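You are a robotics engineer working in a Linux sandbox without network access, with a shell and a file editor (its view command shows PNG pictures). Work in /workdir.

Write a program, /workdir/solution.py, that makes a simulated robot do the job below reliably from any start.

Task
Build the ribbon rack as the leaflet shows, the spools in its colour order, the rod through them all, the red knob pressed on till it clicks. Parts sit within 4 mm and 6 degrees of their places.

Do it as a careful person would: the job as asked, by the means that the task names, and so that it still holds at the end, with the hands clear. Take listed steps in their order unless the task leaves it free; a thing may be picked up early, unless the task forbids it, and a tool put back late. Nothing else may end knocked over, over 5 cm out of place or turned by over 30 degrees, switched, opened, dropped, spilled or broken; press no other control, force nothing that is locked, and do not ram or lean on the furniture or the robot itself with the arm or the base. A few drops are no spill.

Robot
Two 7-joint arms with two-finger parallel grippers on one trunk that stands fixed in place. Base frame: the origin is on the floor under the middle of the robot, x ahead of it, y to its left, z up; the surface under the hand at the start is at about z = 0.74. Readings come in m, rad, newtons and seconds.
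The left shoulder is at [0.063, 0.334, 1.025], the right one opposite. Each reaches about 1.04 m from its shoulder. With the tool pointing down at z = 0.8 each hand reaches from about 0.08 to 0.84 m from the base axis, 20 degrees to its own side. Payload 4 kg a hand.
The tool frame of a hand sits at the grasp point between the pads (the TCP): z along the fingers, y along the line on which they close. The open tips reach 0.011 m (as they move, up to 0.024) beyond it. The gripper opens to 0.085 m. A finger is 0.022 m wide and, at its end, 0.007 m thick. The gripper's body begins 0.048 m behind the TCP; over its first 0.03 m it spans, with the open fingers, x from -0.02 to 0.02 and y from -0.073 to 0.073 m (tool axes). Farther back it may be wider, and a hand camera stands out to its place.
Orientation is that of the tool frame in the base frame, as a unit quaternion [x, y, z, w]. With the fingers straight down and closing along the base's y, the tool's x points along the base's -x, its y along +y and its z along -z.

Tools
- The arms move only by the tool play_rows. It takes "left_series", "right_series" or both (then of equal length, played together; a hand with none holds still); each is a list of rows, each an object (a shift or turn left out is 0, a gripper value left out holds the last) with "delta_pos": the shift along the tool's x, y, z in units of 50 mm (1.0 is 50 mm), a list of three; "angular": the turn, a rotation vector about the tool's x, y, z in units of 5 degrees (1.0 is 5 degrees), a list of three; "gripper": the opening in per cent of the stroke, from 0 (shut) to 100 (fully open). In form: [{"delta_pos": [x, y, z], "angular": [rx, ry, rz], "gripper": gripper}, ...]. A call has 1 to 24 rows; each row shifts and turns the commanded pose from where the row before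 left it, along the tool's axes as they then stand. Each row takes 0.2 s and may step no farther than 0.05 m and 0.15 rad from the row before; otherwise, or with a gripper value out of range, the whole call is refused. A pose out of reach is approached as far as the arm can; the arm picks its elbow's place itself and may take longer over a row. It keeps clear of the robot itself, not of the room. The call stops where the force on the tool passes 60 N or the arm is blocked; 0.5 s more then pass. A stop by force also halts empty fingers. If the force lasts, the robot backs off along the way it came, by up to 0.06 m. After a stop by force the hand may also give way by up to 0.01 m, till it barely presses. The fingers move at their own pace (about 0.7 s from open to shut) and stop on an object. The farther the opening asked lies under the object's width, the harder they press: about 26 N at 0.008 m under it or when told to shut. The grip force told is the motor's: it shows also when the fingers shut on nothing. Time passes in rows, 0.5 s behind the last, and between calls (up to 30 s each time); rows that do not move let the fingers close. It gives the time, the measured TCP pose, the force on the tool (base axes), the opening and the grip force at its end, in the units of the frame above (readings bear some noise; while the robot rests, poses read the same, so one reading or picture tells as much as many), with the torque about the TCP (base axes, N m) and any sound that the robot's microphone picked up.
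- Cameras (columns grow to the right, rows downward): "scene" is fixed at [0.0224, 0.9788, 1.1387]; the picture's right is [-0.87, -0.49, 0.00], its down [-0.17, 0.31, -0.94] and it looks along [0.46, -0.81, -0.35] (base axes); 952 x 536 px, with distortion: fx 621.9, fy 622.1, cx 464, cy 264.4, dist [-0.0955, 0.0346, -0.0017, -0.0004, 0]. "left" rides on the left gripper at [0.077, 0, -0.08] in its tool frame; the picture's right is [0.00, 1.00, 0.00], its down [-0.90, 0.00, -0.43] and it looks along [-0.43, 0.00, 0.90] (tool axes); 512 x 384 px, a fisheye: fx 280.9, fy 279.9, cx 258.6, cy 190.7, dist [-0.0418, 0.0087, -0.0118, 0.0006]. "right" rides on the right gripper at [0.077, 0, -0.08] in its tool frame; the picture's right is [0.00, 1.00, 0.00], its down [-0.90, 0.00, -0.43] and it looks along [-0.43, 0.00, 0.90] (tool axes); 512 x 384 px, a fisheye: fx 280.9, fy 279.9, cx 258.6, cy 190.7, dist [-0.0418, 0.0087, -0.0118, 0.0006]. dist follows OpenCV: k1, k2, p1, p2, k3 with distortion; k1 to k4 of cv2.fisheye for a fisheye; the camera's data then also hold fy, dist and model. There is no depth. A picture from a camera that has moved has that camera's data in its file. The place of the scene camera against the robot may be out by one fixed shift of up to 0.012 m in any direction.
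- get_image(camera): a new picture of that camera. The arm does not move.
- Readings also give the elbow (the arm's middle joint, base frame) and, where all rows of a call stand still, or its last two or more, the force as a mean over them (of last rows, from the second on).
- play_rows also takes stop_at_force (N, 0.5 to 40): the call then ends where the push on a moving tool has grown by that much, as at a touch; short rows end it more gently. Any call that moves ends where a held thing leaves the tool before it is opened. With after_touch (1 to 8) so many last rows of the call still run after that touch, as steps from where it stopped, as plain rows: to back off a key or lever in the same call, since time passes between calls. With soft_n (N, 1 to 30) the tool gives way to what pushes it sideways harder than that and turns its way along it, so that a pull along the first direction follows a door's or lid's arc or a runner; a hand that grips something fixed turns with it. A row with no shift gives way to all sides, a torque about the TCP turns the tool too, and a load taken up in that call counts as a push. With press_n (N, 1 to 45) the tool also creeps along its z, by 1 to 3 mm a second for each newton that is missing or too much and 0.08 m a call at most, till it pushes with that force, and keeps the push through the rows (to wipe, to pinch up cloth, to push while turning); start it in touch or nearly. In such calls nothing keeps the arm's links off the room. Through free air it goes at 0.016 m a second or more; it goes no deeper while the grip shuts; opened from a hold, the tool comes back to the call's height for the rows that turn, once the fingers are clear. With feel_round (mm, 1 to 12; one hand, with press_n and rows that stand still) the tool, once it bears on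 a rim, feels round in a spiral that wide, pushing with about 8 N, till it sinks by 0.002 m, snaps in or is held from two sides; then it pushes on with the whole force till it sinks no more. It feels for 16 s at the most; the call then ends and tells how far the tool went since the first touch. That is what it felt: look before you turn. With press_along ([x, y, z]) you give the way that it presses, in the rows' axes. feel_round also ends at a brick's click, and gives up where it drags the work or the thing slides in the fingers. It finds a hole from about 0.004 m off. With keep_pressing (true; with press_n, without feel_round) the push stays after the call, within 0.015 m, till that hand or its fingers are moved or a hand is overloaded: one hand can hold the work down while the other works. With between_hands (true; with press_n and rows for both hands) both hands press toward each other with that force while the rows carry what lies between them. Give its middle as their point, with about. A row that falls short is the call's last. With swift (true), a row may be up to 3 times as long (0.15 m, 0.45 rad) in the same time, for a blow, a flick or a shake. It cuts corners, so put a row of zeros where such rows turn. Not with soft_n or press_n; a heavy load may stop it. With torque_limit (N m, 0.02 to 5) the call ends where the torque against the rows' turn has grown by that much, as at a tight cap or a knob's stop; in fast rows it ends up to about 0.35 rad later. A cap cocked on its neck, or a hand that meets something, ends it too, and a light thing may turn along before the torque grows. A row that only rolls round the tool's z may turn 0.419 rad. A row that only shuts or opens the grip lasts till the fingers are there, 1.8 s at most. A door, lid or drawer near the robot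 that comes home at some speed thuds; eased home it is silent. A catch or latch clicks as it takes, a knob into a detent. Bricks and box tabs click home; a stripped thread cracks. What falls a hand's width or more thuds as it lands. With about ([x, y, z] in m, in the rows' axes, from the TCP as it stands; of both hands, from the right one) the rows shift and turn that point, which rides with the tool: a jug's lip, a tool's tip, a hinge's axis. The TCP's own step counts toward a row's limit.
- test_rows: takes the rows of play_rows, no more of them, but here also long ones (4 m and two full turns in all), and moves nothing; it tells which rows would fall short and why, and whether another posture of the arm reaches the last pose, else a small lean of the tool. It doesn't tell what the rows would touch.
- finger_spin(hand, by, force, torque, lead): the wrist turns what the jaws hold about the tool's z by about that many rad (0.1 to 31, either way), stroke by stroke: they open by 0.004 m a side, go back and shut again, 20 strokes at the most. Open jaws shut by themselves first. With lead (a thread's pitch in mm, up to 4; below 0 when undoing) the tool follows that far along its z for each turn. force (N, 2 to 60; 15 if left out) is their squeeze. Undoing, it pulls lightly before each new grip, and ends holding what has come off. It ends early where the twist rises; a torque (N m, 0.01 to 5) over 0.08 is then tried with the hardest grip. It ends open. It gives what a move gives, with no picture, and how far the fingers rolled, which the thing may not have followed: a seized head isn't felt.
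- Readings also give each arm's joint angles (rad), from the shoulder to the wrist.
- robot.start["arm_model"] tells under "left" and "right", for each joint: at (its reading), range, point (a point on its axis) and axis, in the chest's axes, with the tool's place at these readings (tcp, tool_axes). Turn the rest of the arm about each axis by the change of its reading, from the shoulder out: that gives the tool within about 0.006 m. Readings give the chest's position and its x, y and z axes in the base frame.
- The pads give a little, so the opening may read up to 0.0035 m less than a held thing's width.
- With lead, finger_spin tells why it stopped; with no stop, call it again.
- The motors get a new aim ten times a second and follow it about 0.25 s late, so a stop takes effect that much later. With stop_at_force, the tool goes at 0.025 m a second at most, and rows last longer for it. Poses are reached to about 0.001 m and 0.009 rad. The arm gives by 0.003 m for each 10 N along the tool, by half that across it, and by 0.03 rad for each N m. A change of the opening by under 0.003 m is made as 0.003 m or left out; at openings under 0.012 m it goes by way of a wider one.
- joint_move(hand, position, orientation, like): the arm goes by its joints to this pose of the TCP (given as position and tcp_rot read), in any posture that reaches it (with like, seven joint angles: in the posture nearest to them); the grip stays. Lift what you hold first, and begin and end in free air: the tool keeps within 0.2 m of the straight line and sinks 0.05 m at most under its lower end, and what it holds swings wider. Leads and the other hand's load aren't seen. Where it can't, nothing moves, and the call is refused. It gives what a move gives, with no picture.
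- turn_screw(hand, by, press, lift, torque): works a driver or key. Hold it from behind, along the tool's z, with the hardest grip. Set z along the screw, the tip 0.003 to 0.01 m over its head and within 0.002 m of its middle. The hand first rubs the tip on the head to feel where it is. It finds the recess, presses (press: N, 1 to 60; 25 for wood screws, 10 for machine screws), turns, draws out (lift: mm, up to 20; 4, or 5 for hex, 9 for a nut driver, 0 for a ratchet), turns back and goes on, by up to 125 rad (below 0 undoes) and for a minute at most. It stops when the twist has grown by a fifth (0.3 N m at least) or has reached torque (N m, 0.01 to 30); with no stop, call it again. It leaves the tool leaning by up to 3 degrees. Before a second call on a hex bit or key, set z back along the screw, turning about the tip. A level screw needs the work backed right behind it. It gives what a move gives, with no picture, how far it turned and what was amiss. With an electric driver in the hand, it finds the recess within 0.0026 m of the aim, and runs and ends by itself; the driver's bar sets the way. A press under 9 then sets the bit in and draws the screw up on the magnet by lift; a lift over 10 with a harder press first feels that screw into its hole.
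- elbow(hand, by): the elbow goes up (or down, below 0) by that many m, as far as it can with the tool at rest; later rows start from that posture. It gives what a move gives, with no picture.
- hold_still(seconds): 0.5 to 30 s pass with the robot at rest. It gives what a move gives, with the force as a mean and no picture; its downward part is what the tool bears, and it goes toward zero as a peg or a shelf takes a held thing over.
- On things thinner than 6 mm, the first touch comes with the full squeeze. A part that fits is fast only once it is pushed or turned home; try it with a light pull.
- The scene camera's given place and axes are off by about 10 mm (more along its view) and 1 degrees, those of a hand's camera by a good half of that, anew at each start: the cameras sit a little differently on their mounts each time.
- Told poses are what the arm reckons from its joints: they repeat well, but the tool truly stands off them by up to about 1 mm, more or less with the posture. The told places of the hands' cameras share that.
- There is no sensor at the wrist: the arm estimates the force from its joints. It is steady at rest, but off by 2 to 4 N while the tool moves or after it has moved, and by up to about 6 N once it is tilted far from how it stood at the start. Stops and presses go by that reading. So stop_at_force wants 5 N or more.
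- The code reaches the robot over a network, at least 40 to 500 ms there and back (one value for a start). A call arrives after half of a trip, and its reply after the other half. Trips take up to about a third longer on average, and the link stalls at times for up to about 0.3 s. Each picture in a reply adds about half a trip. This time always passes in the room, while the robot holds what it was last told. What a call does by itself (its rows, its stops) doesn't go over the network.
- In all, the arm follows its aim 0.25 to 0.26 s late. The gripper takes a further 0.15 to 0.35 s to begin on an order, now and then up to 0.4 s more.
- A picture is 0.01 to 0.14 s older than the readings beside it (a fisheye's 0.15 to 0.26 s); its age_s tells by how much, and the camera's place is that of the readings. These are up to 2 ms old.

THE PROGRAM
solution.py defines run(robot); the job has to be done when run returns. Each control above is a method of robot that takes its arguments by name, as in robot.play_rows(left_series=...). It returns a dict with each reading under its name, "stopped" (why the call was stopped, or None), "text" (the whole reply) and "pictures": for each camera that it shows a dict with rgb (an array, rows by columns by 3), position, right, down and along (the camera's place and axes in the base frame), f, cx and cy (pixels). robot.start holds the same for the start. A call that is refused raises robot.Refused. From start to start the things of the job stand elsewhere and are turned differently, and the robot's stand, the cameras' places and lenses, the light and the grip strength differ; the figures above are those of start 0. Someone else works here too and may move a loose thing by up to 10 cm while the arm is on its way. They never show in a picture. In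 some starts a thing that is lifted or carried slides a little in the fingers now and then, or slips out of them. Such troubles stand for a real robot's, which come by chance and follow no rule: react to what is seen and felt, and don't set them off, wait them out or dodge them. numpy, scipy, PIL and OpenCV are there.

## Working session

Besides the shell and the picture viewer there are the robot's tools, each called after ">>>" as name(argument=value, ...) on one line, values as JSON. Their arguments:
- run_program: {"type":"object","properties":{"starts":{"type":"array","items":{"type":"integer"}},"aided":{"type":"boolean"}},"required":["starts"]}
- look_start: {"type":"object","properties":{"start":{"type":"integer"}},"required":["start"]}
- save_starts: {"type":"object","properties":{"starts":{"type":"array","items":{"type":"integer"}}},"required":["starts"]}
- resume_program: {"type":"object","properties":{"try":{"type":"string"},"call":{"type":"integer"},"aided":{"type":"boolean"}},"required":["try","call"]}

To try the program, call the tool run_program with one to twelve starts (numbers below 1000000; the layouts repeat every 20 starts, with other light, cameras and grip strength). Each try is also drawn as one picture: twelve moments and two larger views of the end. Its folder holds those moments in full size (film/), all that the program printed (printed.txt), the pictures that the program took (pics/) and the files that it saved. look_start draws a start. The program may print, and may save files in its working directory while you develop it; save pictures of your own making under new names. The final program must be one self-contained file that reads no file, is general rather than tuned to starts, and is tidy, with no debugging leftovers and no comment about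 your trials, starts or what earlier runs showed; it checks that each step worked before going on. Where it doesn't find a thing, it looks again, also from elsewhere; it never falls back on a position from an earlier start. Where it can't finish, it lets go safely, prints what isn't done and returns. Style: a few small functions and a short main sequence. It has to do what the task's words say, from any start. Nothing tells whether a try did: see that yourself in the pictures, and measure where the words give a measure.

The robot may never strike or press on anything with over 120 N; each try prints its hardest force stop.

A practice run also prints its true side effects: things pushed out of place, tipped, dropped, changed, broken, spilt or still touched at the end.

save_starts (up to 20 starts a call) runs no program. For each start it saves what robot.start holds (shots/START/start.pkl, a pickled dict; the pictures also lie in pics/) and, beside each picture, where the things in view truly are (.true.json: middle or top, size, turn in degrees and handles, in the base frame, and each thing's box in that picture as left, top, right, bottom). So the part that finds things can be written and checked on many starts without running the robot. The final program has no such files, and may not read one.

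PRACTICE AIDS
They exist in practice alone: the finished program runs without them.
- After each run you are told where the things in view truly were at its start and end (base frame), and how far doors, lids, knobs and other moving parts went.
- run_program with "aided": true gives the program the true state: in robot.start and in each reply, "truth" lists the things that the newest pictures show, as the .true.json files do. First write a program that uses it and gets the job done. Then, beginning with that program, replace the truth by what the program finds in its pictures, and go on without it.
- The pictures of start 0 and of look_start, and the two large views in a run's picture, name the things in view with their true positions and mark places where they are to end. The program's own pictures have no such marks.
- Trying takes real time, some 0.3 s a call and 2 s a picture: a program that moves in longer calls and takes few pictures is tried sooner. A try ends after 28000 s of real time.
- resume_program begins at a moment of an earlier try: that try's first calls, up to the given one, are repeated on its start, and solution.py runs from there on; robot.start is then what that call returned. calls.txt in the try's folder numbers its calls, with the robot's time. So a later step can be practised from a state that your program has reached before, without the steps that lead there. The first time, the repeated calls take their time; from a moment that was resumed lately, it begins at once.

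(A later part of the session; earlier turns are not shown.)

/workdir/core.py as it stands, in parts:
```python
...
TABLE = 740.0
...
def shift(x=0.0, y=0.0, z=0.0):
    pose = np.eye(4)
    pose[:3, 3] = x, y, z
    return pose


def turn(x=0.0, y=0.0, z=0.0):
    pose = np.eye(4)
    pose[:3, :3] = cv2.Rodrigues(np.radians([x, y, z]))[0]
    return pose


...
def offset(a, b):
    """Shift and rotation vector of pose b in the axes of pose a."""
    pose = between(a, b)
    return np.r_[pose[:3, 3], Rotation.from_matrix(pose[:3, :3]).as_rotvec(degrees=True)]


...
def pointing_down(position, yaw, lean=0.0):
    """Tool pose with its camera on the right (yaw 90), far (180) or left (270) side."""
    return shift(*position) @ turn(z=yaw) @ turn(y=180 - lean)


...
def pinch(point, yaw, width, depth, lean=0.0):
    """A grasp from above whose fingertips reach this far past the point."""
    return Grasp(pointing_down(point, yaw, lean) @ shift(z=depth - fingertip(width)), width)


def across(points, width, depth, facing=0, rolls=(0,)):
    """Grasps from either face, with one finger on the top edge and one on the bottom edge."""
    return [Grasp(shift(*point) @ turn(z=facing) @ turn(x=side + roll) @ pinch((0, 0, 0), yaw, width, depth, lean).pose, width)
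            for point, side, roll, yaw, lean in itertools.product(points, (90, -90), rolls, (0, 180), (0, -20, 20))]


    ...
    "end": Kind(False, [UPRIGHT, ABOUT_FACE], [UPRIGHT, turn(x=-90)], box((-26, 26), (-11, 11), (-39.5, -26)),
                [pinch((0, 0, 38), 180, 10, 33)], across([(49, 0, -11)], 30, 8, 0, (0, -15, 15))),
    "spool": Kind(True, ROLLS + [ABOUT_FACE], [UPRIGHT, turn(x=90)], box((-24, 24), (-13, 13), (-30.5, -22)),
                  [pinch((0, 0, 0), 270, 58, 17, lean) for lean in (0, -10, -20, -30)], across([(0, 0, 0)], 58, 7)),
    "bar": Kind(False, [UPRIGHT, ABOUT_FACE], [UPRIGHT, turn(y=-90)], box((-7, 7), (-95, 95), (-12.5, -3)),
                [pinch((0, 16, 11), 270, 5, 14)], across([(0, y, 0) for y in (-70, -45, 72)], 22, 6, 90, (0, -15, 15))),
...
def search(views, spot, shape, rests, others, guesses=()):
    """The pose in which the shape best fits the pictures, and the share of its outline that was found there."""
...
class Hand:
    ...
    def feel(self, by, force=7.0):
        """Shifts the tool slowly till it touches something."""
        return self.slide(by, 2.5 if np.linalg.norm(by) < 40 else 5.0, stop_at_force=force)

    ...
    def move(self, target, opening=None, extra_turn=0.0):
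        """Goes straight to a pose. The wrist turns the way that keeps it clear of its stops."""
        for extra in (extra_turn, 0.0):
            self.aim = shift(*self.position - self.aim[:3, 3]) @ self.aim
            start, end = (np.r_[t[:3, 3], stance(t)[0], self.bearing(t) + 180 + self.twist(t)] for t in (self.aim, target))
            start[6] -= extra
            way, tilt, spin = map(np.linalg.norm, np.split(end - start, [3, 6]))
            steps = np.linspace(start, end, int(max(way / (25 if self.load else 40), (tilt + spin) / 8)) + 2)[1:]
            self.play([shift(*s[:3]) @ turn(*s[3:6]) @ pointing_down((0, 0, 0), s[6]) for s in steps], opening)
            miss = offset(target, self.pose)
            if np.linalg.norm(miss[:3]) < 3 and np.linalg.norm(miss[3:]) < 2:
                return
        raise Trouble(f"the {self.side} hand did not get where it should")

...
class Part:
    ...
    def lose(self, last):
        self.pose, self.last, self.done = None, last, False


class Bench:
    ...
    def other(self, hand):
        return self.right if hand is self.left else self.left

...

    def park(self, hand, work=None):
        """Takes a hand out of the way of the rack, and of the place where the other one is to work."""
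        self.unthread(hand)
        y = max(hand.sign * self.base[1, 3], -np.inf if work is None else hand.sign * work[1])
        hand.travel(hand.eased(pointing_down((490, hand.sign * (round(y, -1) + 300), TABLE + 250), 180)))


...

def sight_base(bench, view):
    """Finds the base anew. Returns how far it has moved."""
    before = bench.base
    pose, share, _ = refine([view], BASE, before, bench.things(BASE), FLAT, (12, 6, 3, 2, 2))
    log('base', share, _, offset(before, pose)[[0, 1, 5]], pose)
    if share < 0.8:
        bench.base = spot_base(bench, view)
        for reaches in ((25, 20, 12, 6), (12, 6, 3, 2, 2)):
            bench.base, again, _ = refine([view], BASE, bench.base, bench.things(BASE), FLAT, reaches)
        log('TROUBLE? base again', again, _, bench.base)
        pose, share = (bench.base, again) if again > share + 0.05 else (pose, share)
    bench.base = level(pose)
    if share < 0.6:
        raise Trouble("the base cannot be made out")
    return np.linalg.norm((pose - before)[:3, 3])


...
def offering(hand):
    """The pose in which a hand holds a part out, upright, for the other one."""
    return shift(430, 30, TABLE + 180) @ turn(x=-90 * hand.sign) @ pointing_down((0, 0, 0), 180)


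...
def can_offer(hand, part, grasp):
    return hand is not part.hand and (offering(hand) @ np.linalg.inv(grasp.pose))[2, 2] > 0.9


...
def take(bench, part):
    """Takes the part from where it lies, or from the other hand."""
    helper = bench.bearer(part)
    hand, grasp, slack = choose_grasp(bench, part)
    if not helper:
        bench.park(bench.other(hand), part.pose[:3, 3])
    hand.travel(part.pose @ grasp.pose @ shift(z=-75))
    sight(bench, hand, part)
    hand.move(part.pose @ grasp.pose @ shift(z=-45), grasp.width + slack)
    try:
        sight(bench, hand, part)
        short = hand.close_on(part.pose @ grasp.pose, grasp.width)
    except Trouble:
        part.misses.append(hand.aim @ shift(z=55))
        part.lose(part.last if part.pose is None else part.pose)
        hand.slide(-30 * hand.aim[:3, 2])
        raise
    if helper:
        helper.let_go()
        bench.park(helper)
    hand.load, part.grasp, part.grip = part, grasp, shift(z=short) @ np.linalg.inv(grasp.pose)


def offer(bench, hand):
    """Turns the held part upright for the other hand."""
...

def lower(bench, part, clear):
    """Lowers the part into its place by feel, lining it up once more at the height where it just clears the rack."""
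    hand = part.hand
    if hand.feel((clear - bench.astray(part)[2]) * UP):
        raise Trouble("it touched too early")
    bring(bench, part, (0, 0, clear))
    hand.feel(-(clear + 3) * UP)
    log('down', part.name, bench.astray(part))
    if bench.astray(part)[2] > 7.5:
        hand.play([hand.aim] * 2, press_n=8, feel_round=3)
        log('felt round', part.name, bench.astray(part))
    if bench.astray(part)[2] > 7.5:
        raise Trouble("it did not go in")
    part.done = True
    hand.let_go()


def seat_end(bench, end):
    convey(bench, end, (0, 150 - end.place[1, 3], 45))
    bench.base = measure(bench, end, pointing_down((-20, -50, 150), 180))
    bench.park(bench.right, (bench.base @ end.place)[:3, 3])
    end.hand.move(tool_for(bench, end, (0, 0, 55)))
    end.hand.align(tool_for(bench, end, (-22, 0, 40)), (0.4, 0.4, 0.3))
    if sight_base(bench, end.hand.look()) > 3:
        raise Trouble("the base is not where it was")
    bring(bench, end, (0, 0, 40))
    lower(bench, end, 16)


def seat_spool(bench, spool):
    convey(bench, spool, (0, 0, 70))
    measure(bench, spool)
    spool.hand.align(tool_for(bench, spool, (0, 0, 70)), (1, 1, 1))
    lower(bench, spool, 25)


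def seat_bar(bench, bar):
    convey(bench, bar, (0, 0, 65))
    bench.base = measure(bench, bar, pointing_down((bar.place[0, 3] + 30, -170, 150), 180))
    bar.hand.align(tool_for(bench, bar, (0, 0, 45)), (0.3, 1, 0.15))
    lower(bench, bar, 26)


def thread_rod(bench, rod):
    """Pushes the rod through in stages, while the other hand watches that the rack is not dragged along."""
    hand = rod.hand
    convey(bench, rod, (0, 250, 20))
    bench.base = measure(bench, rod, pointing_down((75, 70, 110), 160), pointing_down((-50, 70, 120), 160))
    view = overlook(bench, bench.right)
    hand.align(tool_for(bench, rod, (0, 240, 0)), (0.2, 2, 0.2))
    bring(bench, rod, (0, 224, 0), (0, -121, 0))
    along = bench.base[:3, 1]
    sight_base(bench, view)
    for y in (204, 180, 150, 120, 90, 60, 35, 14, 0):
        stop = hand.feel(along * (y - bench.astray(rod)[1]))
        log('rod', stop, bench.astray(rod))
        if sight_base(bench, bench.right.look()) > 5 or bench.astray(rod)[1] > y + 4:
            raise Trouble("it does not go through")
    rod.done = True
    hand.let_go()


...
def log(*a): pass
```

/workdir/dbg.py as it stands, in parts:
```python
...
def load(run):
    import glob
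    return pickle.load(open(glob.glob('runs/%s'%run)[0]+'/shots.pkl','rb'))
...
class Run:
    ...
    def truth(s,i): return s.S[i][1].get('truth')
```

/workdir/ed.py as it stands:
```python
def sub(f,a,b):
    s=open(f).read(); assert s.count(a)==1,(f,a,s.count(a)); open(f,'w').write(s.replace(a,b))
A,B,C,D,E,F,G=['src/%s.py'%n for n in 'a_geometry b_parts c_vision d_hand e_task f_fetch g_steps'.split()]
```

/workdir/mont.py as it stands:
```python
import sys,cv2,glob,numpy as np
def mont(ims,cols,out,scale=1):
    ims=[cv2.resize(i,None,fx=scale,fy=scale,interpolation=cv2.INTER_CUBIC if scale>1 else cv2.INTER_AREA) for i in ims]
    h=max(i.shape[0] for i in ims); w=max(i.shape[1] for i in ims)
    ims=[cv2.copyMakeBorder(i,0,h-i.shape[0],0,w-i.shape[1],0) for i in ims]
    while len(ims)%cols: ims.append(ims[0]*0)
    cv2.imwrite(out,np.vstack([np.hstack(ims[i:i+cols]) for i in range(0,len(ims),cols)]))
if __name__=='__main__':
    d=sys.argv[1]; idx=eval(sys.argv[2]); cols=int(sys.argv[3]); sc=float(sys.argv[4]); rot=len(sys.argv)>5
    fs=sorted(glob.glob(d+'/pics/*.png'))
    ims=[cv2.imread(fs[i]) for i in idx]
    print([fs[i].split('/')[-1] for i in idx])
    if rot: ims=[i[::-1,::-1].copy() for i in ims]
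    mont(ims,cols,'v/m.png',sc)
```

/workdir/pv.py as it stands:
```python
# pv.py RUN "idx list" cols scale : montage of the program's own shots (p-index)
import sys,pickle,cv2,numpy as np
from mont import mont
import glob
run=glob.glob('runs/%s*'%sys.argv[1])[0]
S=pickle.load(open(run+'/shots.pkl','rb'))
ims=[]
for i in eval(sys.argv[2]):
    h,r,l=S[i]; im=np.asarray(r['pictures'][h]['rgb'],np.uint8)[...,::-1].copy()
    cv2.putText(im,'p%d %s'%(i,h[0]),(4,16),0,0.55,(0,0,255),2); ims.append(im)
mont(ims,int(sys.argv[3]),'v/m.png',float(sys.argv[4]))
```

```bash
cd /workdir && grep -a -v -e check -e cand -e 'base [01]' -e doubt -e stored runs/019_start38/log.txt | awk -F'[# ]' '($2>=447 && $2<=565)||($2>=606)' | cut -c1-210; grep -a -e 'purple' runs/019_start38/log.txt | grep -a -e down -e measure -e gripped | cut -c1-200
```

```text
#447 p115 TROUBLE fit_part rod FORCED DROP 0.81 |spool rod [376, 271, 760] y-161.0 t90
#458 p120 identify rod 0.93 <374.4 271.3 760.4 h15.83>{spool rod [376, 271, 760] y-161.0 t90} [-0.27 0.96 -0.01]
#458 p120 grasp rod 89.76 left True 16 [-19.62 -5.56 0] -74.17 [0 117.62 12.7]
#460 p121 pick rod 1.00 221 [0.2 -0.81 -0.01 -0.25] <374.8 270.5 760.4 h15.58>{spool rod [376, 271, 760] y-161.0 t90}
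#462 p122 pick rod 1.00 193 [0.63 -0.73 -0.01 0.18] <375.6 270.0 760.4 h15.76>{spool rod [376, 271, 760] y-161.0 t90}
#467 p122 gripped left 42.00 [-0.21 -0.45 -12.63 0.42 -0.11 0.24]
#470 p122 TROUBLE fit_part rod the fingers did not close on it |spool rod [376, 271, 760] y-161.0 t90
#481 p127 identify rod 0.95 <374.6 271.3 760.9 h15.97>{spool rod [376, 271, 760] y-161.0 t90} [-0.28 0.96 -0.01]
#481 p127 grasp rod 79.32 left True 16 [-19.26 -5.38 0] -74.39 [0 117.62 12.7]
#483 p128 pick rod 0.96 223 [-2 2.29 -0 -0.01] <373.0 273.7 764.0 h15.60>{spool rod [376, 271, 760] y-161.0 t90}
#485 p129 pick rod 0.94 193 [0.76 0.14 -0 0.16] <373.7 274.0 764.0 h15.76>{spool rod [376, 271, 760] y-161.0 t90}
#489 p129 gripped left 25.20 [-0.77 0.37 -6.86 0.49 -0.09 0.48]
#498 p132 measure rod [0.15 -0.27 2.48 -0.02 0.33 -0.94] [0.26 0.29 -0.36] [72 204 48 8 21 0 65 29 4 57 69 5] [87 206 51 8 21 0 73 35 23 66 91 15] [-1.5 2.95 9.34 -0.33 -0.3 -0.89]
#509 p133 rod False [-0.96 202.99 0.4 -0.03 0.15 -0.13]
#511 p134 rod False [-0.58 180.55 0.6 -0.03 0.15 -0.25]
#513 p135 rod False [-1.01 150.37 0.63 -0.04 -0.01 -0.23]
#515 p136 rod False [-1.51 120.11 1.2 -0.03 0.15 -0.23]
#517 p137 rod False [-1.71 90.01 1.13 -0.04 0.02 -0.07]
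#519 p138 rod False [-2.45 59.01 1.63 -0.04 -0.01 -0.32]
#521 p139 rod False [-2.54 35.52 2.53 -0.04 -0.01 -0.34]
#523 p140 rod False [-3.78 13.55 2.83 -0.04 0.02 -0.16]
#524 p141 TROUBLE fit_part rod it does not go through |rack base [487, 14, 754] y-80.0 t0; purple spoo [503, -62, 789] y-172.0 t103; spool rod [482, 40, 786] y-122.0 t88
#539 p146 measure rod [-0.57 -0.08 2.95 -0.05 0.56 -1.36] [-0.3 -0.36 0.02] [71 198 52 8 21 0 68 25 3 54 60 6] [89 200 52 8 21 0 78 34 23 57 92 19] [-3.96 4.49 13.03 -0.89 -0.71 -2.18]
#550 p147 rod False [0.27 204.87 -0.47 -0.02 -0.2 -0.27]
#552 p148 rod False [0.97 180.12 -0.8 -0.05 -0.34 -0.03]
#554 p149 rod False [0.04 149.69 -0.07 -0.02 -0.2 -0.15]
#556 p150 rod False [0.93 120.02 -0.4 -0.05 -0.34 -0.01]
#558 p151 rod False [0.69 89.44 -0.27 -0.02 -0.2 -0.18]
#560 p152 rod False [1.09 60.16 0.2 -0.05 -0.34 -0.05]
#562 p153 rod False [0.97 35.72 0.6 -0.05 -0.34 -0.12]
#564 p154 rod False [1.23 15.09 0.18 0.05 -0.26 0.01]
#565 p155 TROUBLE fit_part rod it does not go through |rack base [489, 7, 754] y-80.0 t0; rack end [507, -91, 780] y-80.0 t6; purple spoo [504, -70, 789] y-172.0 t103; spool rod [485, 32, 786] y-91.0 t88
#606 p168 TROUBLE fit_part rod it slipped out of the fingers |rack base [489, 5, 754] y-80.0 t0; spool rod [484, 38, 782] y-173.0 t91
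#619 p173 identify rod 0.83 <483.2 39.0 786.3 h9.73>{spool rod [484, 38, 782] y-173.0 t91} [-0.17 0.99 -0.01]
#619 p173 grasp rod 37.20 left True 16 [-20.35 -3.49 0] -80.27 [0 117.62 12.7]
#622 p174 pick rod 0.40 9 [-0.13 -0.4 -0 0.01] <483.2 38.6 786.3 h9.74>{spool rod [484, 38, 782] y-173.0 t91}
#624 p175 pick rod 0.20 5 [0.21 -0.4 -0 -0.26] <483.5 38.6 786.3 h9.46>{spool rod [484, 38, 782] y-173.0 t91}
#627 p175 gripped left 25.50 [-0.32 0.25 -0.34 -0.03 -0.3 -0.09]
#638 p178 measure rod [0.38 0.08 -2.05 -0 1.43 0.06] [0.15 -0.04 -0.05] [74 196 31 8 21 0 65 24 2 54 61 6] [87 196 35 8 21 0 73 34 17 58 92 23] [0.03 -1.26 1.5 -1.43 0.02 0.06]
#645 p179 rod False [-0.33 204.4 -0.64 -0.1 -0.17 -0.07]
#647 p180 rod False [0.2 179.95 -0.59 -0.03 -0.26 -0.13]
#649 p181 rod False [-0.08 149.95 -0.74 -0.1 -0.17 -0.13]
#651 p182 rod False [0.6 120.8 -0.69 -0.03 -0.26 -0.1]
#653 p183 rod False [-0.01 89.08 -0.32 -0.26 -0.15 -0.08]
#655 p184 rod False [0.08 60.03 0.51 -0.28 -0.14 -0.04]
#657 p185 rod False [0.05 36.65 0.85 -0.1 -0.14 0.06]
#659 p186 rod True [-0.04 16.21 1.41 -0.03 -0.23 0.13]
#660 p187 TROUBLE fit_part rod it does not go through |rack base [490, 2, 754] y-80.0 t0; spool rod [486, 23, 784] y-168.0 t89
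#673 p189 VERDICT   1099.30 ['thud446'] rac:0.6 gui:0.6 rac:0.6 gui:0.6 pin:1.7 ora:1.3 yel:2.0 gre:0.8 blu:1.8 pur:2.1 spo:145.3 red:214.7 |rack base [490, 2, 754] y-80.0 t0; spool rod [348, -1, 750] y176.0 t9
#344 p92 measure purple spool [-1.57 -0.49 0.82 0.02 2.3 -1.11] [-0.26 -0.05 -0.04] [106 111 0 0] [128 111 0 0] [0.53 1.26 1.62 -2.3 0.17 -1.1]
#353 p92 down purple spool [0.75 -0.36 -0.43 0.2 -0.04 -0.02]
```

```bash
cd /workdir && cat > t21.py <<'EOF'
from dbg import *
import glob,re,sys
np.set_printoptions(precision=1)
for pre in sys.argv[1].split(','):
 for d in sorted(glob.glob('runs/%s*'%pre)):
    L=open(d+'/log.txt').read().split('\n')
    if not any(' rod False' in l for l in L): continue
    R=Run(d[5:]); h=0
    for k,l in enumerate(L):
        if re.search(r' base [01]',l): h=float(re.search(r' h([-\d.]+)>',l).group(1))
        if 'measure rod' in l:
            a=re.findall(r'\[([-\d.e ]+)\]',l); print('\n'+d[14:],np.array(a[4].split(),float),end=' ')
        if re.search(' rod (True|False)',l):
            p=int(l.split()[1][1:])+1; T=R.truth(p); y=float(l.split('[')[1].split()[1])
            B=np.array([t for t in T if 'base' in t['name']][0]['centre'])*1000; r=[t for t in T if 'rod' in t['name']]
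            if r and min(abs(y-np.array([204,120,60,14])))<5:
                e=(np.array(r[0]['centre'])*1000-B)@turn(z=h)[:3,:3]; print('| %.0f %.0f t%d'%(e[0],e[2]-29,r[0]['tilt']),end=' ')
EOF
OMP_NUM_THREADS=1 python t21.py 016,017,018,019;  python pv.py 019_start38 "[130,131,132,176,177,178]" 3 1.2
```

```text
12 [-0.7 -0.7 -0.8  0.   0.  -0.1] | -1 0 t90 | -0 0 t90 | -1 1 t89 | -1 1 t89 
3 [ 0.5 -0.7 -1.5  0.  -0.1 -0.1] | -1 0 t90 | 0 0 t89 | 0 1 t89 | 0 1 t89 
20 [-0.7 -0.6 -2.2  0.1 -0.2 -0.5] | -1 -1 t90 | -1 0 t89 | -1 1 t89 | -1 1 t89 
21 [ 0.6 -1.4 -1.8 -0.1  0.2  0.6] | -1 1 t90 | 1 1 t90 | 1 1 t90 | 2 1 t90 
24 [ 0.2 -0.7 -1.2  0.3  0.1  0.2] | -0 0 t90 | 0 0 t90 | 1 0 t90 | 1 0 t90 
25 [ 0.6 -0.7  0.5 -0.2 -0.2 -0.4] | -1 0 t90 | -1 1 t90 | -1 1 t90 | -1 1 t90 
26 [-0.5 -2.6 -2.6 -0.2 -0.2 -0.5] | 0 0 t90 | -1 1 t90 | -1 1 t89 | -1 1 t89 
27 [ 0.3  0.7 -0.1  0.8  0.1  0.2] | 0 1 t90 | 1 1 t90 | 1 1 t90 | 1 0 t90 
28 [-0.2 -2.  -1.9  0.  -0.1 -0.3] | -2 -1 t89 | -1 0 t89 | -1 1 t89 | -1 1 t89 
29 [-0.8 -1.6 -1.   0.9  0.  -0.1] | -0 0 t90 | 0 0 t89 | -0 1 t89 | 1 1 t89 
30 [-1.1 -0.7 -0.7  0.2 -0.3 -0.7] | 0 0 t90 | -2 2 t90 | -1 1 t90 | -0 1 t90 
34 [-0.5  2.5 11.9 -2.3  0.1  0.1] | 1 -2 t91 
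34 [-1.   2.6 17.6 -5.1  0.1 -0. ] | 1 0 t90 | 2 0 t90 | 2 1 t89 | 1 1 t89 
38 [-1.5  3.   9.3 -0.3 -0.3 -0.9] | -0 -1 t89 | -1 0 t89 | -0 1 t88 | -0 3 t88 
38 [-4.   4.5 13.  -0.9 -0.7 -2.2] | 0 -1 t89 | 1 0 t89 | 1 1 t89 | 1 3 t88 
38 [-4.7  3.8 14.8 -1.7 -0.8 -2.5] | 0 0 t90 | 1 0 t89 | 1 1 t89 
38 [ 0.  -1.3  1.5 -1.4  0.   0.1] | -1 -1 t89 | 1 0 t89 | 0 1 t88 | -0 1 t89 
```

View /workdir/v/m.png

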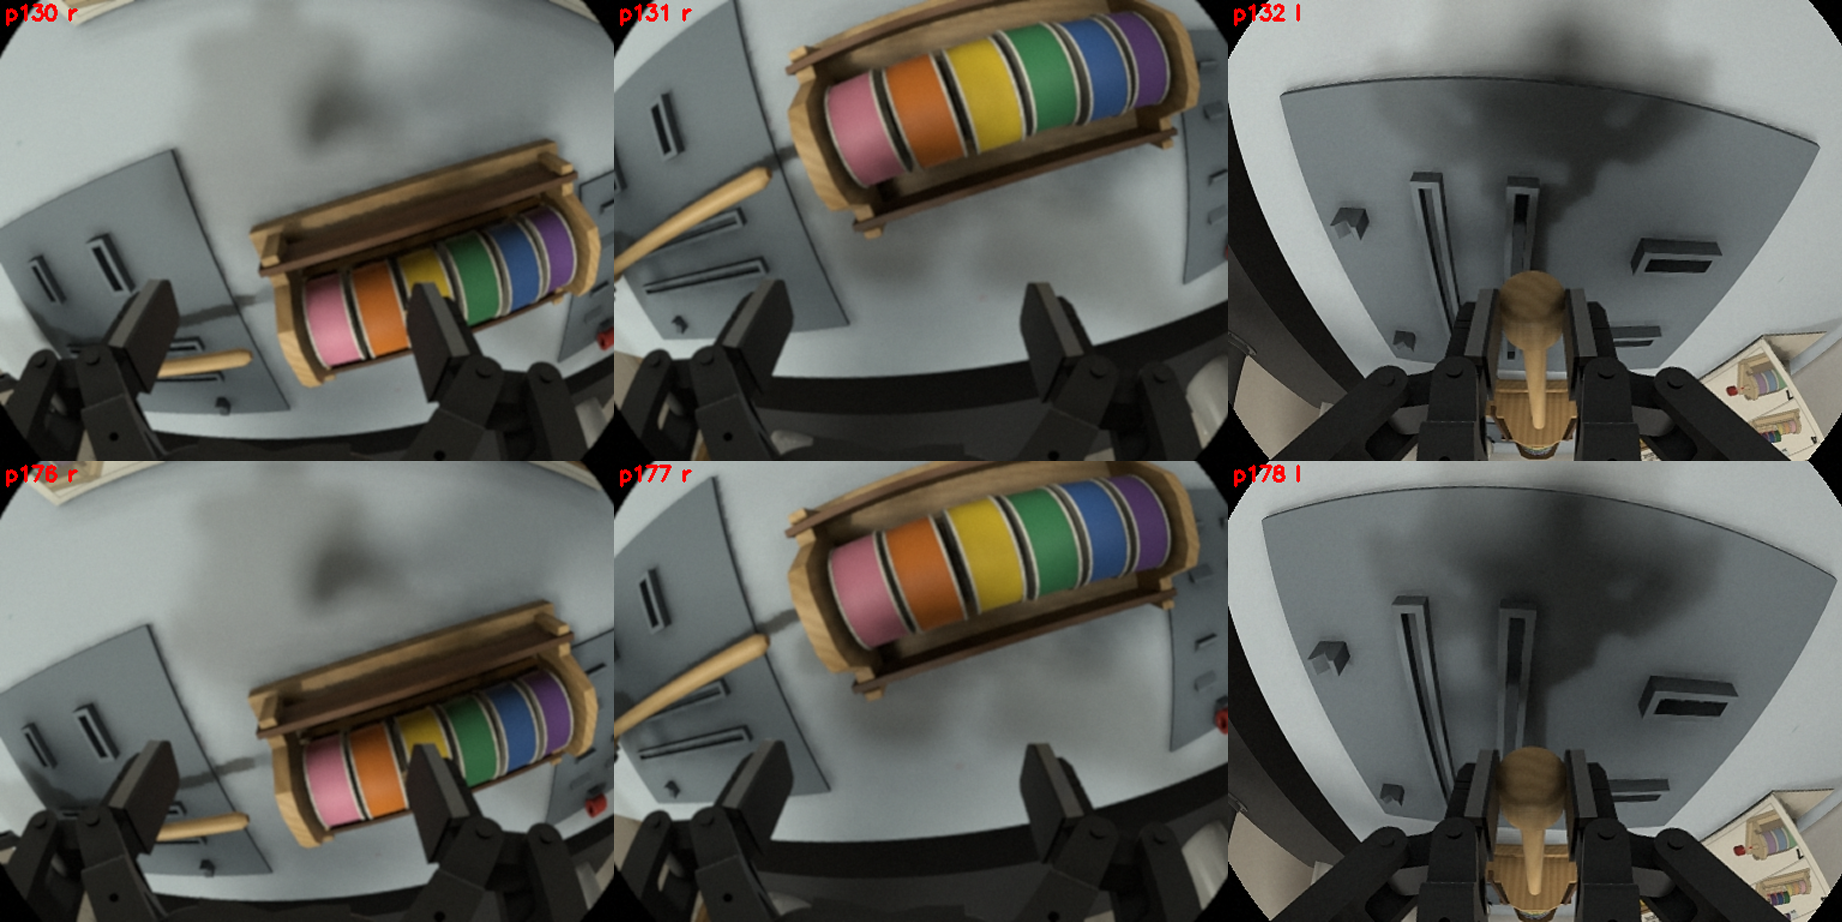

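```bash
cd /workdir && grep -a -v -e cand -e doubt -e 'check.*spool' -e 'check.*end' runs/019_start32/log.txt | awk -F'[# ]' '($2>=395 && $2<=560)' | cut -c1-200 | head -70
```

```text
#395 p98 grasp far bar -6.44 left True 16 [-0 0 0] -90.74 [0 16 20.99]
#397 p99 pick far bar 0.91 271 [-0.15 1.49 -0 -0.03] <388.0 434.3 757.0 h-0.77>{guide bar [388, 432, 757] y-91.0 t0}
#399 p100 pick far bar 0.92 272 [0.42 -0.11 -0 -0.03] <388.4 434.2 757.0 h-0.80>{guide bar [388, 432, 757] y-91.0 t0}
#402 p100 gripped left 4.70 [0.18 0.55 -1.01 -0.17 -0.32 0.01]
#408 p102 measure far bar [-0.65 1.07 0.14 -0.07 0.72 0.21] [-0.76 -0.77 -0.69] [129 57 4 147 30 14 30 16] [153 86 6 147 51 15 61 27] [-1.04 0.38 0.35 -0.72 0.07 0.21]
#414 p102 down far bar [-0.36 -0.24 1.25 0.16 0.06 -0.3]
#420 p103 base 1.00 171 [-0.21 -0.32 0.12] <471.8 135.4 754.0 h10.03>{ribbon ra [471, 134, 754] y-80.0 t0}
#420 p103    check far bar 1 0.90 146 0.91 0.72 [-0.4 -0.56 0.17 -0.31 -0.66 -0.28]
#424 p105 base 0.99 173 [0.37 0.39 0.22] <472.1 135.9 754.0 h10.25>{ribbon ra [471, 134, 754] y-80.0 t0}
#424 p105    check far bar 1 0.90 145 0.90 0.98 [-0.64 -0.55 0.34 -0.04 0.83 -0.13]
#428 p107 grasp near bar -5.98 left True 16 [-0 0 0] -90.78 [0 16 20.99]
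#430 p108 pick near bar 0.96 272 [0.19 0.85 -0 0.11] <432.5 433.3 757.0 h-0.67>{guide bar [432, 432, 757] y-91.0 t0}
#432 p109 pick near bar 0.89 272 [0.19 0.02 0 -0.15] <432.7 433.3 757.0 h-0.82>{guide bar [432, 432, 757] y-91.0 t0}
#435 p109 gripped left 4.70 [0.07 0.27 -0.71 -0 0 0.07]
#441 p111 measure near bar [-0.29 0.76 -0.4 0.03 0.56 0.31] [0.09 0.19 0.01] [154 38 134 51 42 13 29 19] [169 59 134 51 57 16 47 26] [-0.66 0.08 -0.24 -0.56 -0.03 0.31]
#450 p111 down near bar [0.66 -0.4 6.66 -0.42 -0.05 -0.01]
#456 p112 base 1.00 104 [-0.74 -1.12 -0.13] <471.6 134.8 754.0 h10.13>{ribbon ra [471, 134, 754] y-80.0 t0}
#456 p112    check far bar 1 0.86 148 0.84 0.97 [-0.35 -0.9 -0.03 0.03 -0.03 -0.22]
#456 p112    check near bar 1 0.47 275 0.94 12.78 [-8.53 -5.67 -2.88 -7.08 22.34 0.44]
#458 p113    check near bar 2 0.43 378 0.75 8.86 [1.79 0.05 8.52 -2.76 -5.13 0.2]
#460 p114    check near bar 3 0.36 536 0.71 8.21 [1.38 0.13 8.01 -3.24 -3.21 0.27]
#460 p114 TROUBLE? unseated near bar |guide bar [424, 125, 779] y-80.0 t6
#463 p115 base 0.64 170 [-0.23 -0.04 -0.12] <471.4 134.8 754.0 h10.01>{ribbon ra [471, 134, 754] y-80.0 t0}
#463 p115 TROUBLE? base again 0.18 179 <480.3 132.8 754.0 h5.36>{ribbon ra [471, 134, 754] y-80.0 t0}
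#463 p115    check far bar 1 0.94 146 0.91 0.97 [-0.45 -0.84 0.06 -0.22 0 -0.22]
#472 p119 identify near bar 0.63 <425.8 125.7 778.6 h10.35>{guide bar [424, 125, 779] y-80.0 t6} [-0.18 0.98 -0.06]
#472 p119 grasp near bar 24.93 left True 7 [-1.9 -7.99 0] 100.57 [0 16 20.99]
#475 p120 pick near bar 0.97 149 [1.05 -2.11 0.26 0.14] <424.3 127.6 778.6 h-169.51>{guide bar [424, 125, 779] y-80.0 t6}
#477 p121 pick near bar 0.89 142 [0.15 1.77 -0.08 -0.02] <424.5 125.8 778.6 h-169.53>{guide bar [424, 125, 779] y-80.0 t6}
#480 p121 gripped left 4.70 [0.03 -0.03 -0.17 -0.24 0.04 0.1]
#486 p123 measure near bar [1.26 0.35 -2.1 -0.06 0.11 0.15] [0.64 0.85 0.15] [124 59 134 39 34 13 4 5] [153 82 134 39 47 16 46 28] [-0.33 -1.3 -2.13 -0.11 0.06 0.15]
#492 p123 down near bar [-0.12 -0.18 7.06 -0.62 -0.08 0.16]
#498 p124 base 1.00 108 [-0.04 -0.34 -0.06] <472.1 135.3 754.0 h10.10>{ribbon ra [471, 134, 754] y-80.0 t0}
#498 p124    check far bar 1 0.72 148 0.91 2.71 [-2.38 -0.5 -0.15 -0.2 -3.23 1.89]
#498 p124    check near bar 1 0.11 280 0.11 1.61 [-1.45 0.05 0.62 -0.34 -0.42 -1.18]
#500 p125    check near bar 2 0.14 422 0.41 8.04 [-1.4 -0.67 7.38 -13.02 4.17 -4.19]
#502 p126    check near bar 3 0.13 559 0.41 3.95 [-3.27 0.52 1.44 -8.11 3.11 -5.6]
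#502 p126 TROUBLE? unseated near bar |rack end [385, 26, 768] y1.0 t90; guide bar [424, 129, 775] y94.0 t27; guide bar [516, 142, 769] y-78.0 t3
#504 p127 base 0.77 170 [-0.42 -0.11 0.04] <471.7 135.1 754.0 h10.14>{ribbon ra [471, 134, 754] y-80.0 t0}
#504 p127 TROUBLE? base again 0.05 91 <510.5 132.1 754.0 h-16.37>{guide bar [516, 142, 769] y-78.0 t3}
#504 p127    check far bar 1 0.77 146 0.85 4.19 [-3.75 -0.49 -0.2 -0.24 3.77 1.86]
#516 p132 identify near bar 0.71 <425.1 129.6 775.0 h3.83>{guide bar [424, 129, 775] y94.0 t27} [-0.07 0.99 -0.11]
#516 p132 grasp near bar 24.40 left True 16 [-4.23 -26.4 0] 95.32 [0 16 20.99]
#519 p133 pick near bar 0.88 378 [0.85 0.07 0.41 -0.4] <424.1 129.5 775.0 h-176.61>{guide bar [424, 129, 775] y94.0 t27}
#521 p134 pick near bar 0.81 134 [0.57 0.03 0.27 0.1] <423.5 129.4 775.0 h-176.50>{guide bar [424, 129, 775] y94.0 t27}
#525 p134 gripped left 4.70 [-1.07 0.09 0.39 -0 0.04 0.06]
#532 p136 measure near bar [2.28 0.91 -0.71 -0.11 0.34 0.11] [0.24 0.34 0.17] [133 73 130 39 26 13 4 5] [157 84 133 39 51 15 46 25] [-0.91 -2.41 -1.17 -0.34 0.11 0.11]
#541 p136 down near bar [0.05 -0.4 2.98 -0.31 -0.05 0.3]
#547 p137 base 1.00 103 [-1.67 -0.5 -0.87] <470.4 134.6 754.0 h9.43>{ribbon ra [470, 134, 754] y-81.0 t0}
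#547 p137    check far bar 1 0.49 152 0.88 4.35 [-3.97 -0.5 -0.34 -0.28 3.2 1.62]
#547 p137    check near bar 1 0.52 275 0.53 4.15 [1.9 -1.01 3.41 -4.92 1.34 1.22]
#552 p139 base 1.00 109 [0.68 0.05 -0.08] <471.0 134.8 754.0 h9.35>{ribbon ra [470, 134, 754] y-81.0 t0}
#552 p139    check far bar 1 0.46 152 0.95 3.73 [-3.17 -1.72 -0.42 0.85 -0.83 1.66]
#552 p139    check near bar 1 0.55 274 0.57 3.72 [1.47 -0.64 3.22 -5.48 1.41 1.34]
#556 p141 TROUBLE? unseated orange spool |rack end [385, 17, 767] y11.0 t90; guide bar [515, 141, 769] y-79.0 t3
#559 p142 base 0.96 109 [-0.25 -0.7 0.13] <470.9 134.1 754.0 h9.47>{ribbon ra [470, 134, 754] y-81.0 t0}
#559 p142    check far bar 1 0.50 152 0.92 3.56 [-3.34 1.19 0.03 0.44 -0.42 1.92]
#559 p142    check near bar 1 0.52 271 0.50 2.58 [0.21 -1.46 -1.81 -3.4 -1.63 0.49]
```

```bash
cd /workdir && python pv.py 019_start32 "[110,111,112,113,114,122,123,124]" 4 0.95; sed -n '442,452p;480,492p' runs/019_start32/trace.txt | cut -c1-170
```

```text
442 t663.9 l [420.6 143.9 838.2] [0.639, 0.769, -0.002, 0.004] F[1.3, 0.0, -0.3] w0.0047  
443 t666.1 l [420.6 143.3 820.1] [0.639, 0.769, -0.002, 0.004] F[-0.6, -0.7, -0.1] w0.0047 {'stop_at_force': 7.0} 
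444 t666.8 l [420.6 143.3 820.2] [0.639, 0.769, -0.002, 0.004] F[-0.5, -0.7, 0.0] w0.0047  
445 t667.6 l [420.5 142.9 818.9] [0.639, 0.769, -0.002, 0.004] F[-0.3, -0.4, 0.3] w0.0047  
446 t668.4 l [420 144.2 820.1] [0.639, 0.769, -0.002, 0.004] F[-0.3, -0.6, -0.2] w0.0047  
447 t669.1 l [419.8 142.6 819.1] [0.639, 0.769, -0.002, 0.004] F[0.4, -1.4, 0.2] w0.0047  
448 t669.9 l [420.1 142.5 819.6] [0.639, 0.769, -0.002, 0.004] F[0.5, -1.6, -0.1] w0.0047  
449 t670.7 l [421.1 143.2 819.6] [0.639, 0.769, -0.002, 0.004] F[0.0, -2.2, -0.4] w0.0047  
450 t673.4 l [421 143.1 800.1] [0.639, 0.769, -0.005, 0.007] F[0.5, -1.3, 0.2] w0.0047 {'stop_at_force': 7.0} ["stopped in row 11 (left hand): the force on the tool chang
451 t674.5 l [420.8 143.3 799.8] [0.639, 0.769, -0.003, 0.004] F[0.4, -0.7, -0.5] w0.013  
452 t675.9 l [420.8 144 860.4] [0.639, 0.769, -0.003, 0.004] F[0.9, 0.8, -1.5] w0.013  
480 t720.8 l [424.5 110.8 800.5] [0.767, -0.637, 0.063, -0.03] F[-0.2, -1.4, 0.0] w0.0047  
481 t722.2 l [424 110.4 878.5] [0.769, -0.636, 0.064, -0.03] F[0.3, 1.0, -0.6] w0.0047  
482 t727.5 l [420.1 141.9 872] [0.644, 0.765, 0.001, 0.0] F[0.4, -1.2, -2.1] w0.0047  
483 t728.3 l [420.8 142.7 858.3] [0.644, 0.765, 0.001, -0.001] F[0.7, -1.3, -1.3] w0.0047  
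484 t729.9 r [484 -34.4 903.8] [0.996, 0.086, 0.004, 0.001] F[-1.0, -2.0, -0.2] w0.0853  
485 picture p122 right
486 picture p123 left
487 t732.0 l [420.1 141.1 836.1] [0.64, 0.768, -0.001, 0.001] F[-1.0, -0.6, -1.4] w0.0047  
488 t734.1 l [421.1 141.3 819.3] [0.639, 0.769, -0.005, 0.005] F[0.5, -1.9, 1.1] w0.0047 {'stop_at_force': 7.0} 
489 t734.9 l [421 141.4 818] [0.639, 0.769, -0.005, 0.005] F[0.0, -1.3, 1.4] w0.0047  
490 t735.7 l [420.6 142.1 817.4] [0.639, 0.769, -0.005, 0.005] F[0.1, -0.9, 1.6] w0.0047  
491 t736.5 l [420.9 141.6 817.3] [0.64, 0.769, -0.004, 0.005] F[-0.1, -1.3, 1.7] w0.0047  
492 t739.2 l [420.7 141.4 798.7] [0.64, 0.769, -0.004, 0.005] F[-1.3, -0.5, -0.3] w0.0047 {'stop_at_force': 7.0} ["stopped in row 11 (left hand): the force on the tool ch
```

View /workdir/v/m.png

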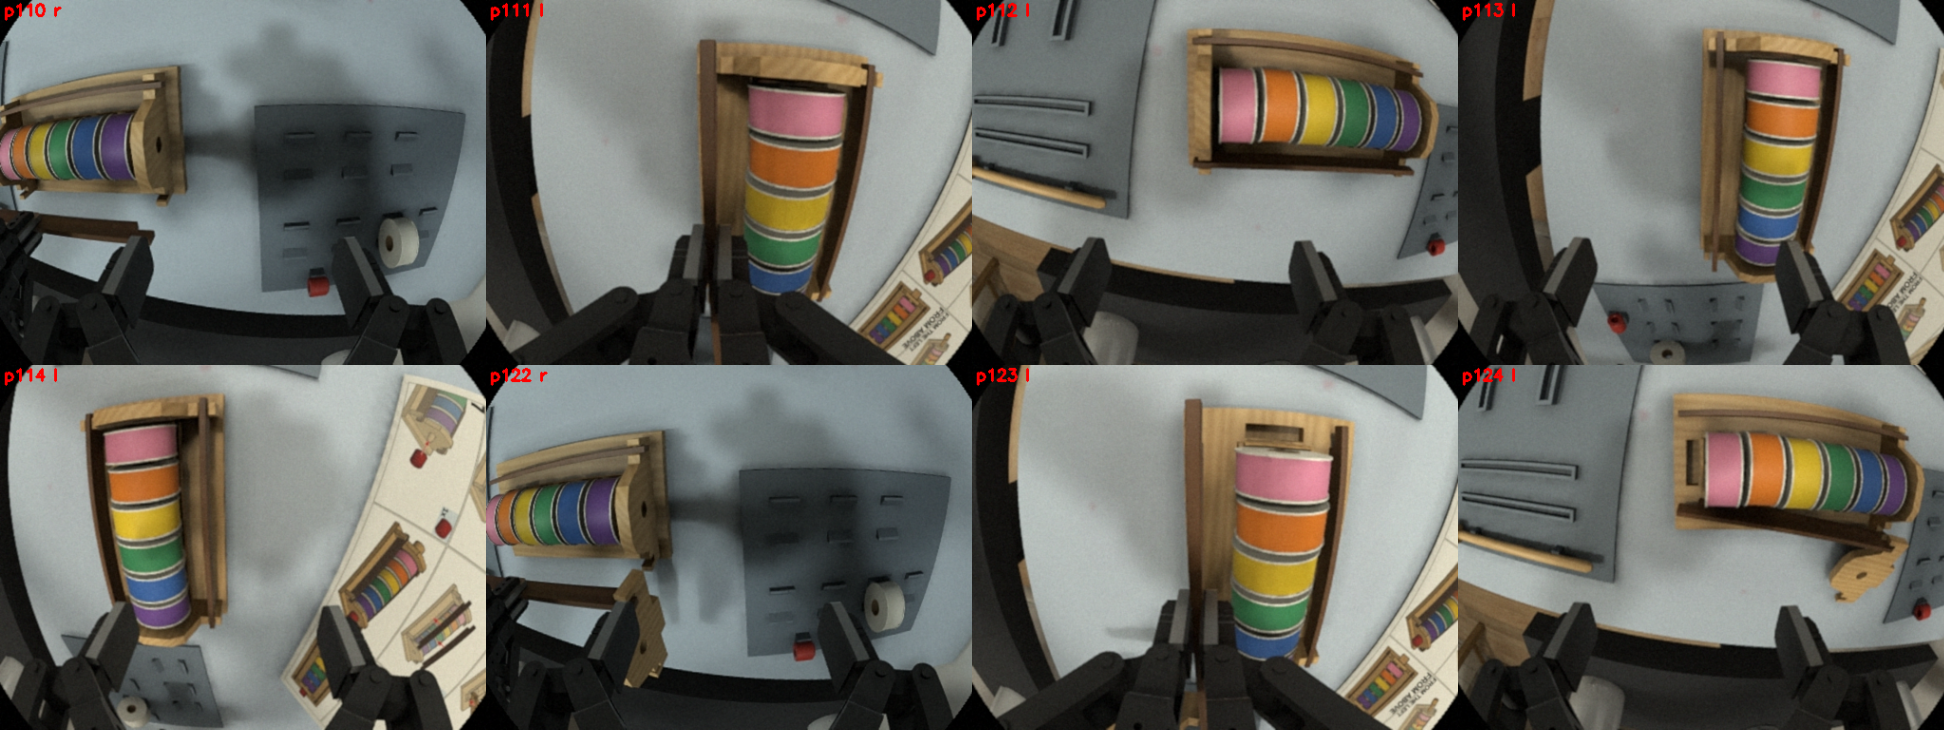

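```bash
cd /workdir && python - <<'EOF'
from ed import *
# 1 offering
sub(F,'''holds a part out, upright, for the other one."""
    return shift(430, 30, TABLE + 180) @ turn(x=-90 * hand.sign)''','''holds a part out for the other one."""
    return shift(430, 30, TABLE + 180) @ turn(x=-60 * hand.sign)''')
sub(F,"[2, 2] > 0.9","[2, 2] > 0.7")
# 2 park
sub(E,'''        y = max(hand.sign * self.base[1, 3], -np.inf if work is None else hand.sign * work[1])
''','''        y = max(hand.sign * spot[1] for spot in (self.base[:3, 3], self.other(hand).position, *work))
''')
sub(E,"def park(self, hand, work=None):","def park(self, hand, *work):")
sub(E,"out of the way of the rack, and of the place where the other one is to work.","out of the way of the rack, of the other hand and of the place where that is to work.")
# 3 resync
sub(D,'''        for extra in (extra_turn, 0.0):
            self.aim = shift(*self.position - self.aim[:3, 3]) @ self.aim
''','''        for extra in (extra_turn, 0.0, 0.0):
            astray = np.linalg.norm(offset(self.aim, self.pose)[3:]) > 1.5
            self.aim = self.pose if astray else shift(*self.position - self.aim[:3, 3]) @ self.aim
''')
# 5 poor grasp
sub(F,'''    hand.load, part.grasp, part.grip = part, grasp, shift(z=short) @ np.linalg.inv(grasp.pose)
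''','''    hand.load, part.grasp, part.grip = part, grasp, shift(z=short) @ np.linalg.inv(grasp.pose)
    if short > 5:
        part.lose(part.pose)
''')
# 6 rod
sub(G,'''    along = bench.base[:3, 1]
    sight_base(bench, view)
''','''    sight_base(bench, view)
''')
sub(G,"stop = hand.feel(along * (y - bench.astray(rod)[1]))","hand.feel(bench.base[:3, :3] @ ((0, y, 1.5 - y / 150) - bench.astray(rod)[:3]))")
sub(G,"log('rod', stop,","log('rod', bool(hand.readings['stopped']),")
# 7 bar
sub(G,"pointing_down((bar.place[0, 3] + 30, -170, 150), 180)","pointing_down((bar.place[0, 3] - 50, -170, 150), 180)")
sub(G,"def lower(bench, part, clear):","def lower(bench, part, clear, seated):")
s=open(G).read().replace("[2] > 7.5","[2] > seated").replace("lower(bench, end, 16)","lower(bench, end, clear=16, seated=7.5)").replace("lower(bench, spool, 25)","lower(bench, spool, clear=25, seated=6)").replace("lower(bench, bar, 26)","lower(bench, bar, clear=26, seated=3.5)"); open(G,'w').write(s)
# grasps
sub(B,'''[pinch((0, 0, 38), 180, 10, 33)], across([(49, 0, -11)], 30, 8, 0, (0, -15, 15))),''',
'''[pinch((0, 0, 38), 180, 10, 33)],
                across([(49, 0, -11)], 30, 8, 0, (0, -15, 15)) + [pinch((x, 0, 4), 180, 10, 20) for x in (-56, 56)]),''')
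sub(B,'''for lean in (0, -10, -20, -30)], across([(0, 0, 0)], 58, 7)),''','''for lean in (0, -10, -20, -30)],
                  across([(0, 0, 0)], 58, 7) + [pinch((0, 0, 29), 180, 24, 22)]),''')
EOF
grep -n "park(" src/*.py | cut -c1-150; python - <<'EOF'
import json,glob,numpy as np
o=[]
for d in sorted(glob.glob('/workdir/shots/*')):
    T={}
    for f in glob.glob(d+'/**/*.true.json',recursive=True):
        j=json.load(open(f)); j=j if isinstance(j,list) else j.get('things',j)
        for t in j: T[t['name']]=t
    if 'ribbon rack leaflet' in T and 'ribbon rack base' in T:
        l,b=T['ribbon rack leaflet'],T['ribbon rack base']; o.append([*(np.array(l['centre'])-b['centre'])*1000,l['yaw'],*np.array(l['size'])*1000])
o=np.array(o); print(len(o),o.min(0),o.max(0))
EOF
```

```text
src/e_task.py:67:    def park(self, hand, *work):
src/e_task.py:87:    bench.park(bench.other(hand))
src/e_task.py:99:    bench.park(hand)
src/e_task.py:160:    bench.park(bench.other(hand), spot - (0, 60 * hand.sign, 0))
src/e_task.py:190:    bench.park(bench.other(hand), knob.pose[:3, 3])
src/e_task.py:207:    bench.park(bench.other(hand))
src/f_fetch.py:68:        bench.park(bench.other(hand), part.pose[:3, 3])
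src/f_fetch.py:82:        bench.park(helper)
src/f_fetch.py:91:    bench.park(part.hand, pose[:3, 3])
src/f_fetch.py:101:        bench.park(each)
src/g_steps.py:74:    bench.park(bench.right, (bench.base @ end.place)[:3, 3])
src/g_steps.py:196:        bench.park(hand)
12 [ 254.  -29.  119. -104.  420.  193.  265.] [298.  22. 119. -81. 420. 193. 265.]
```

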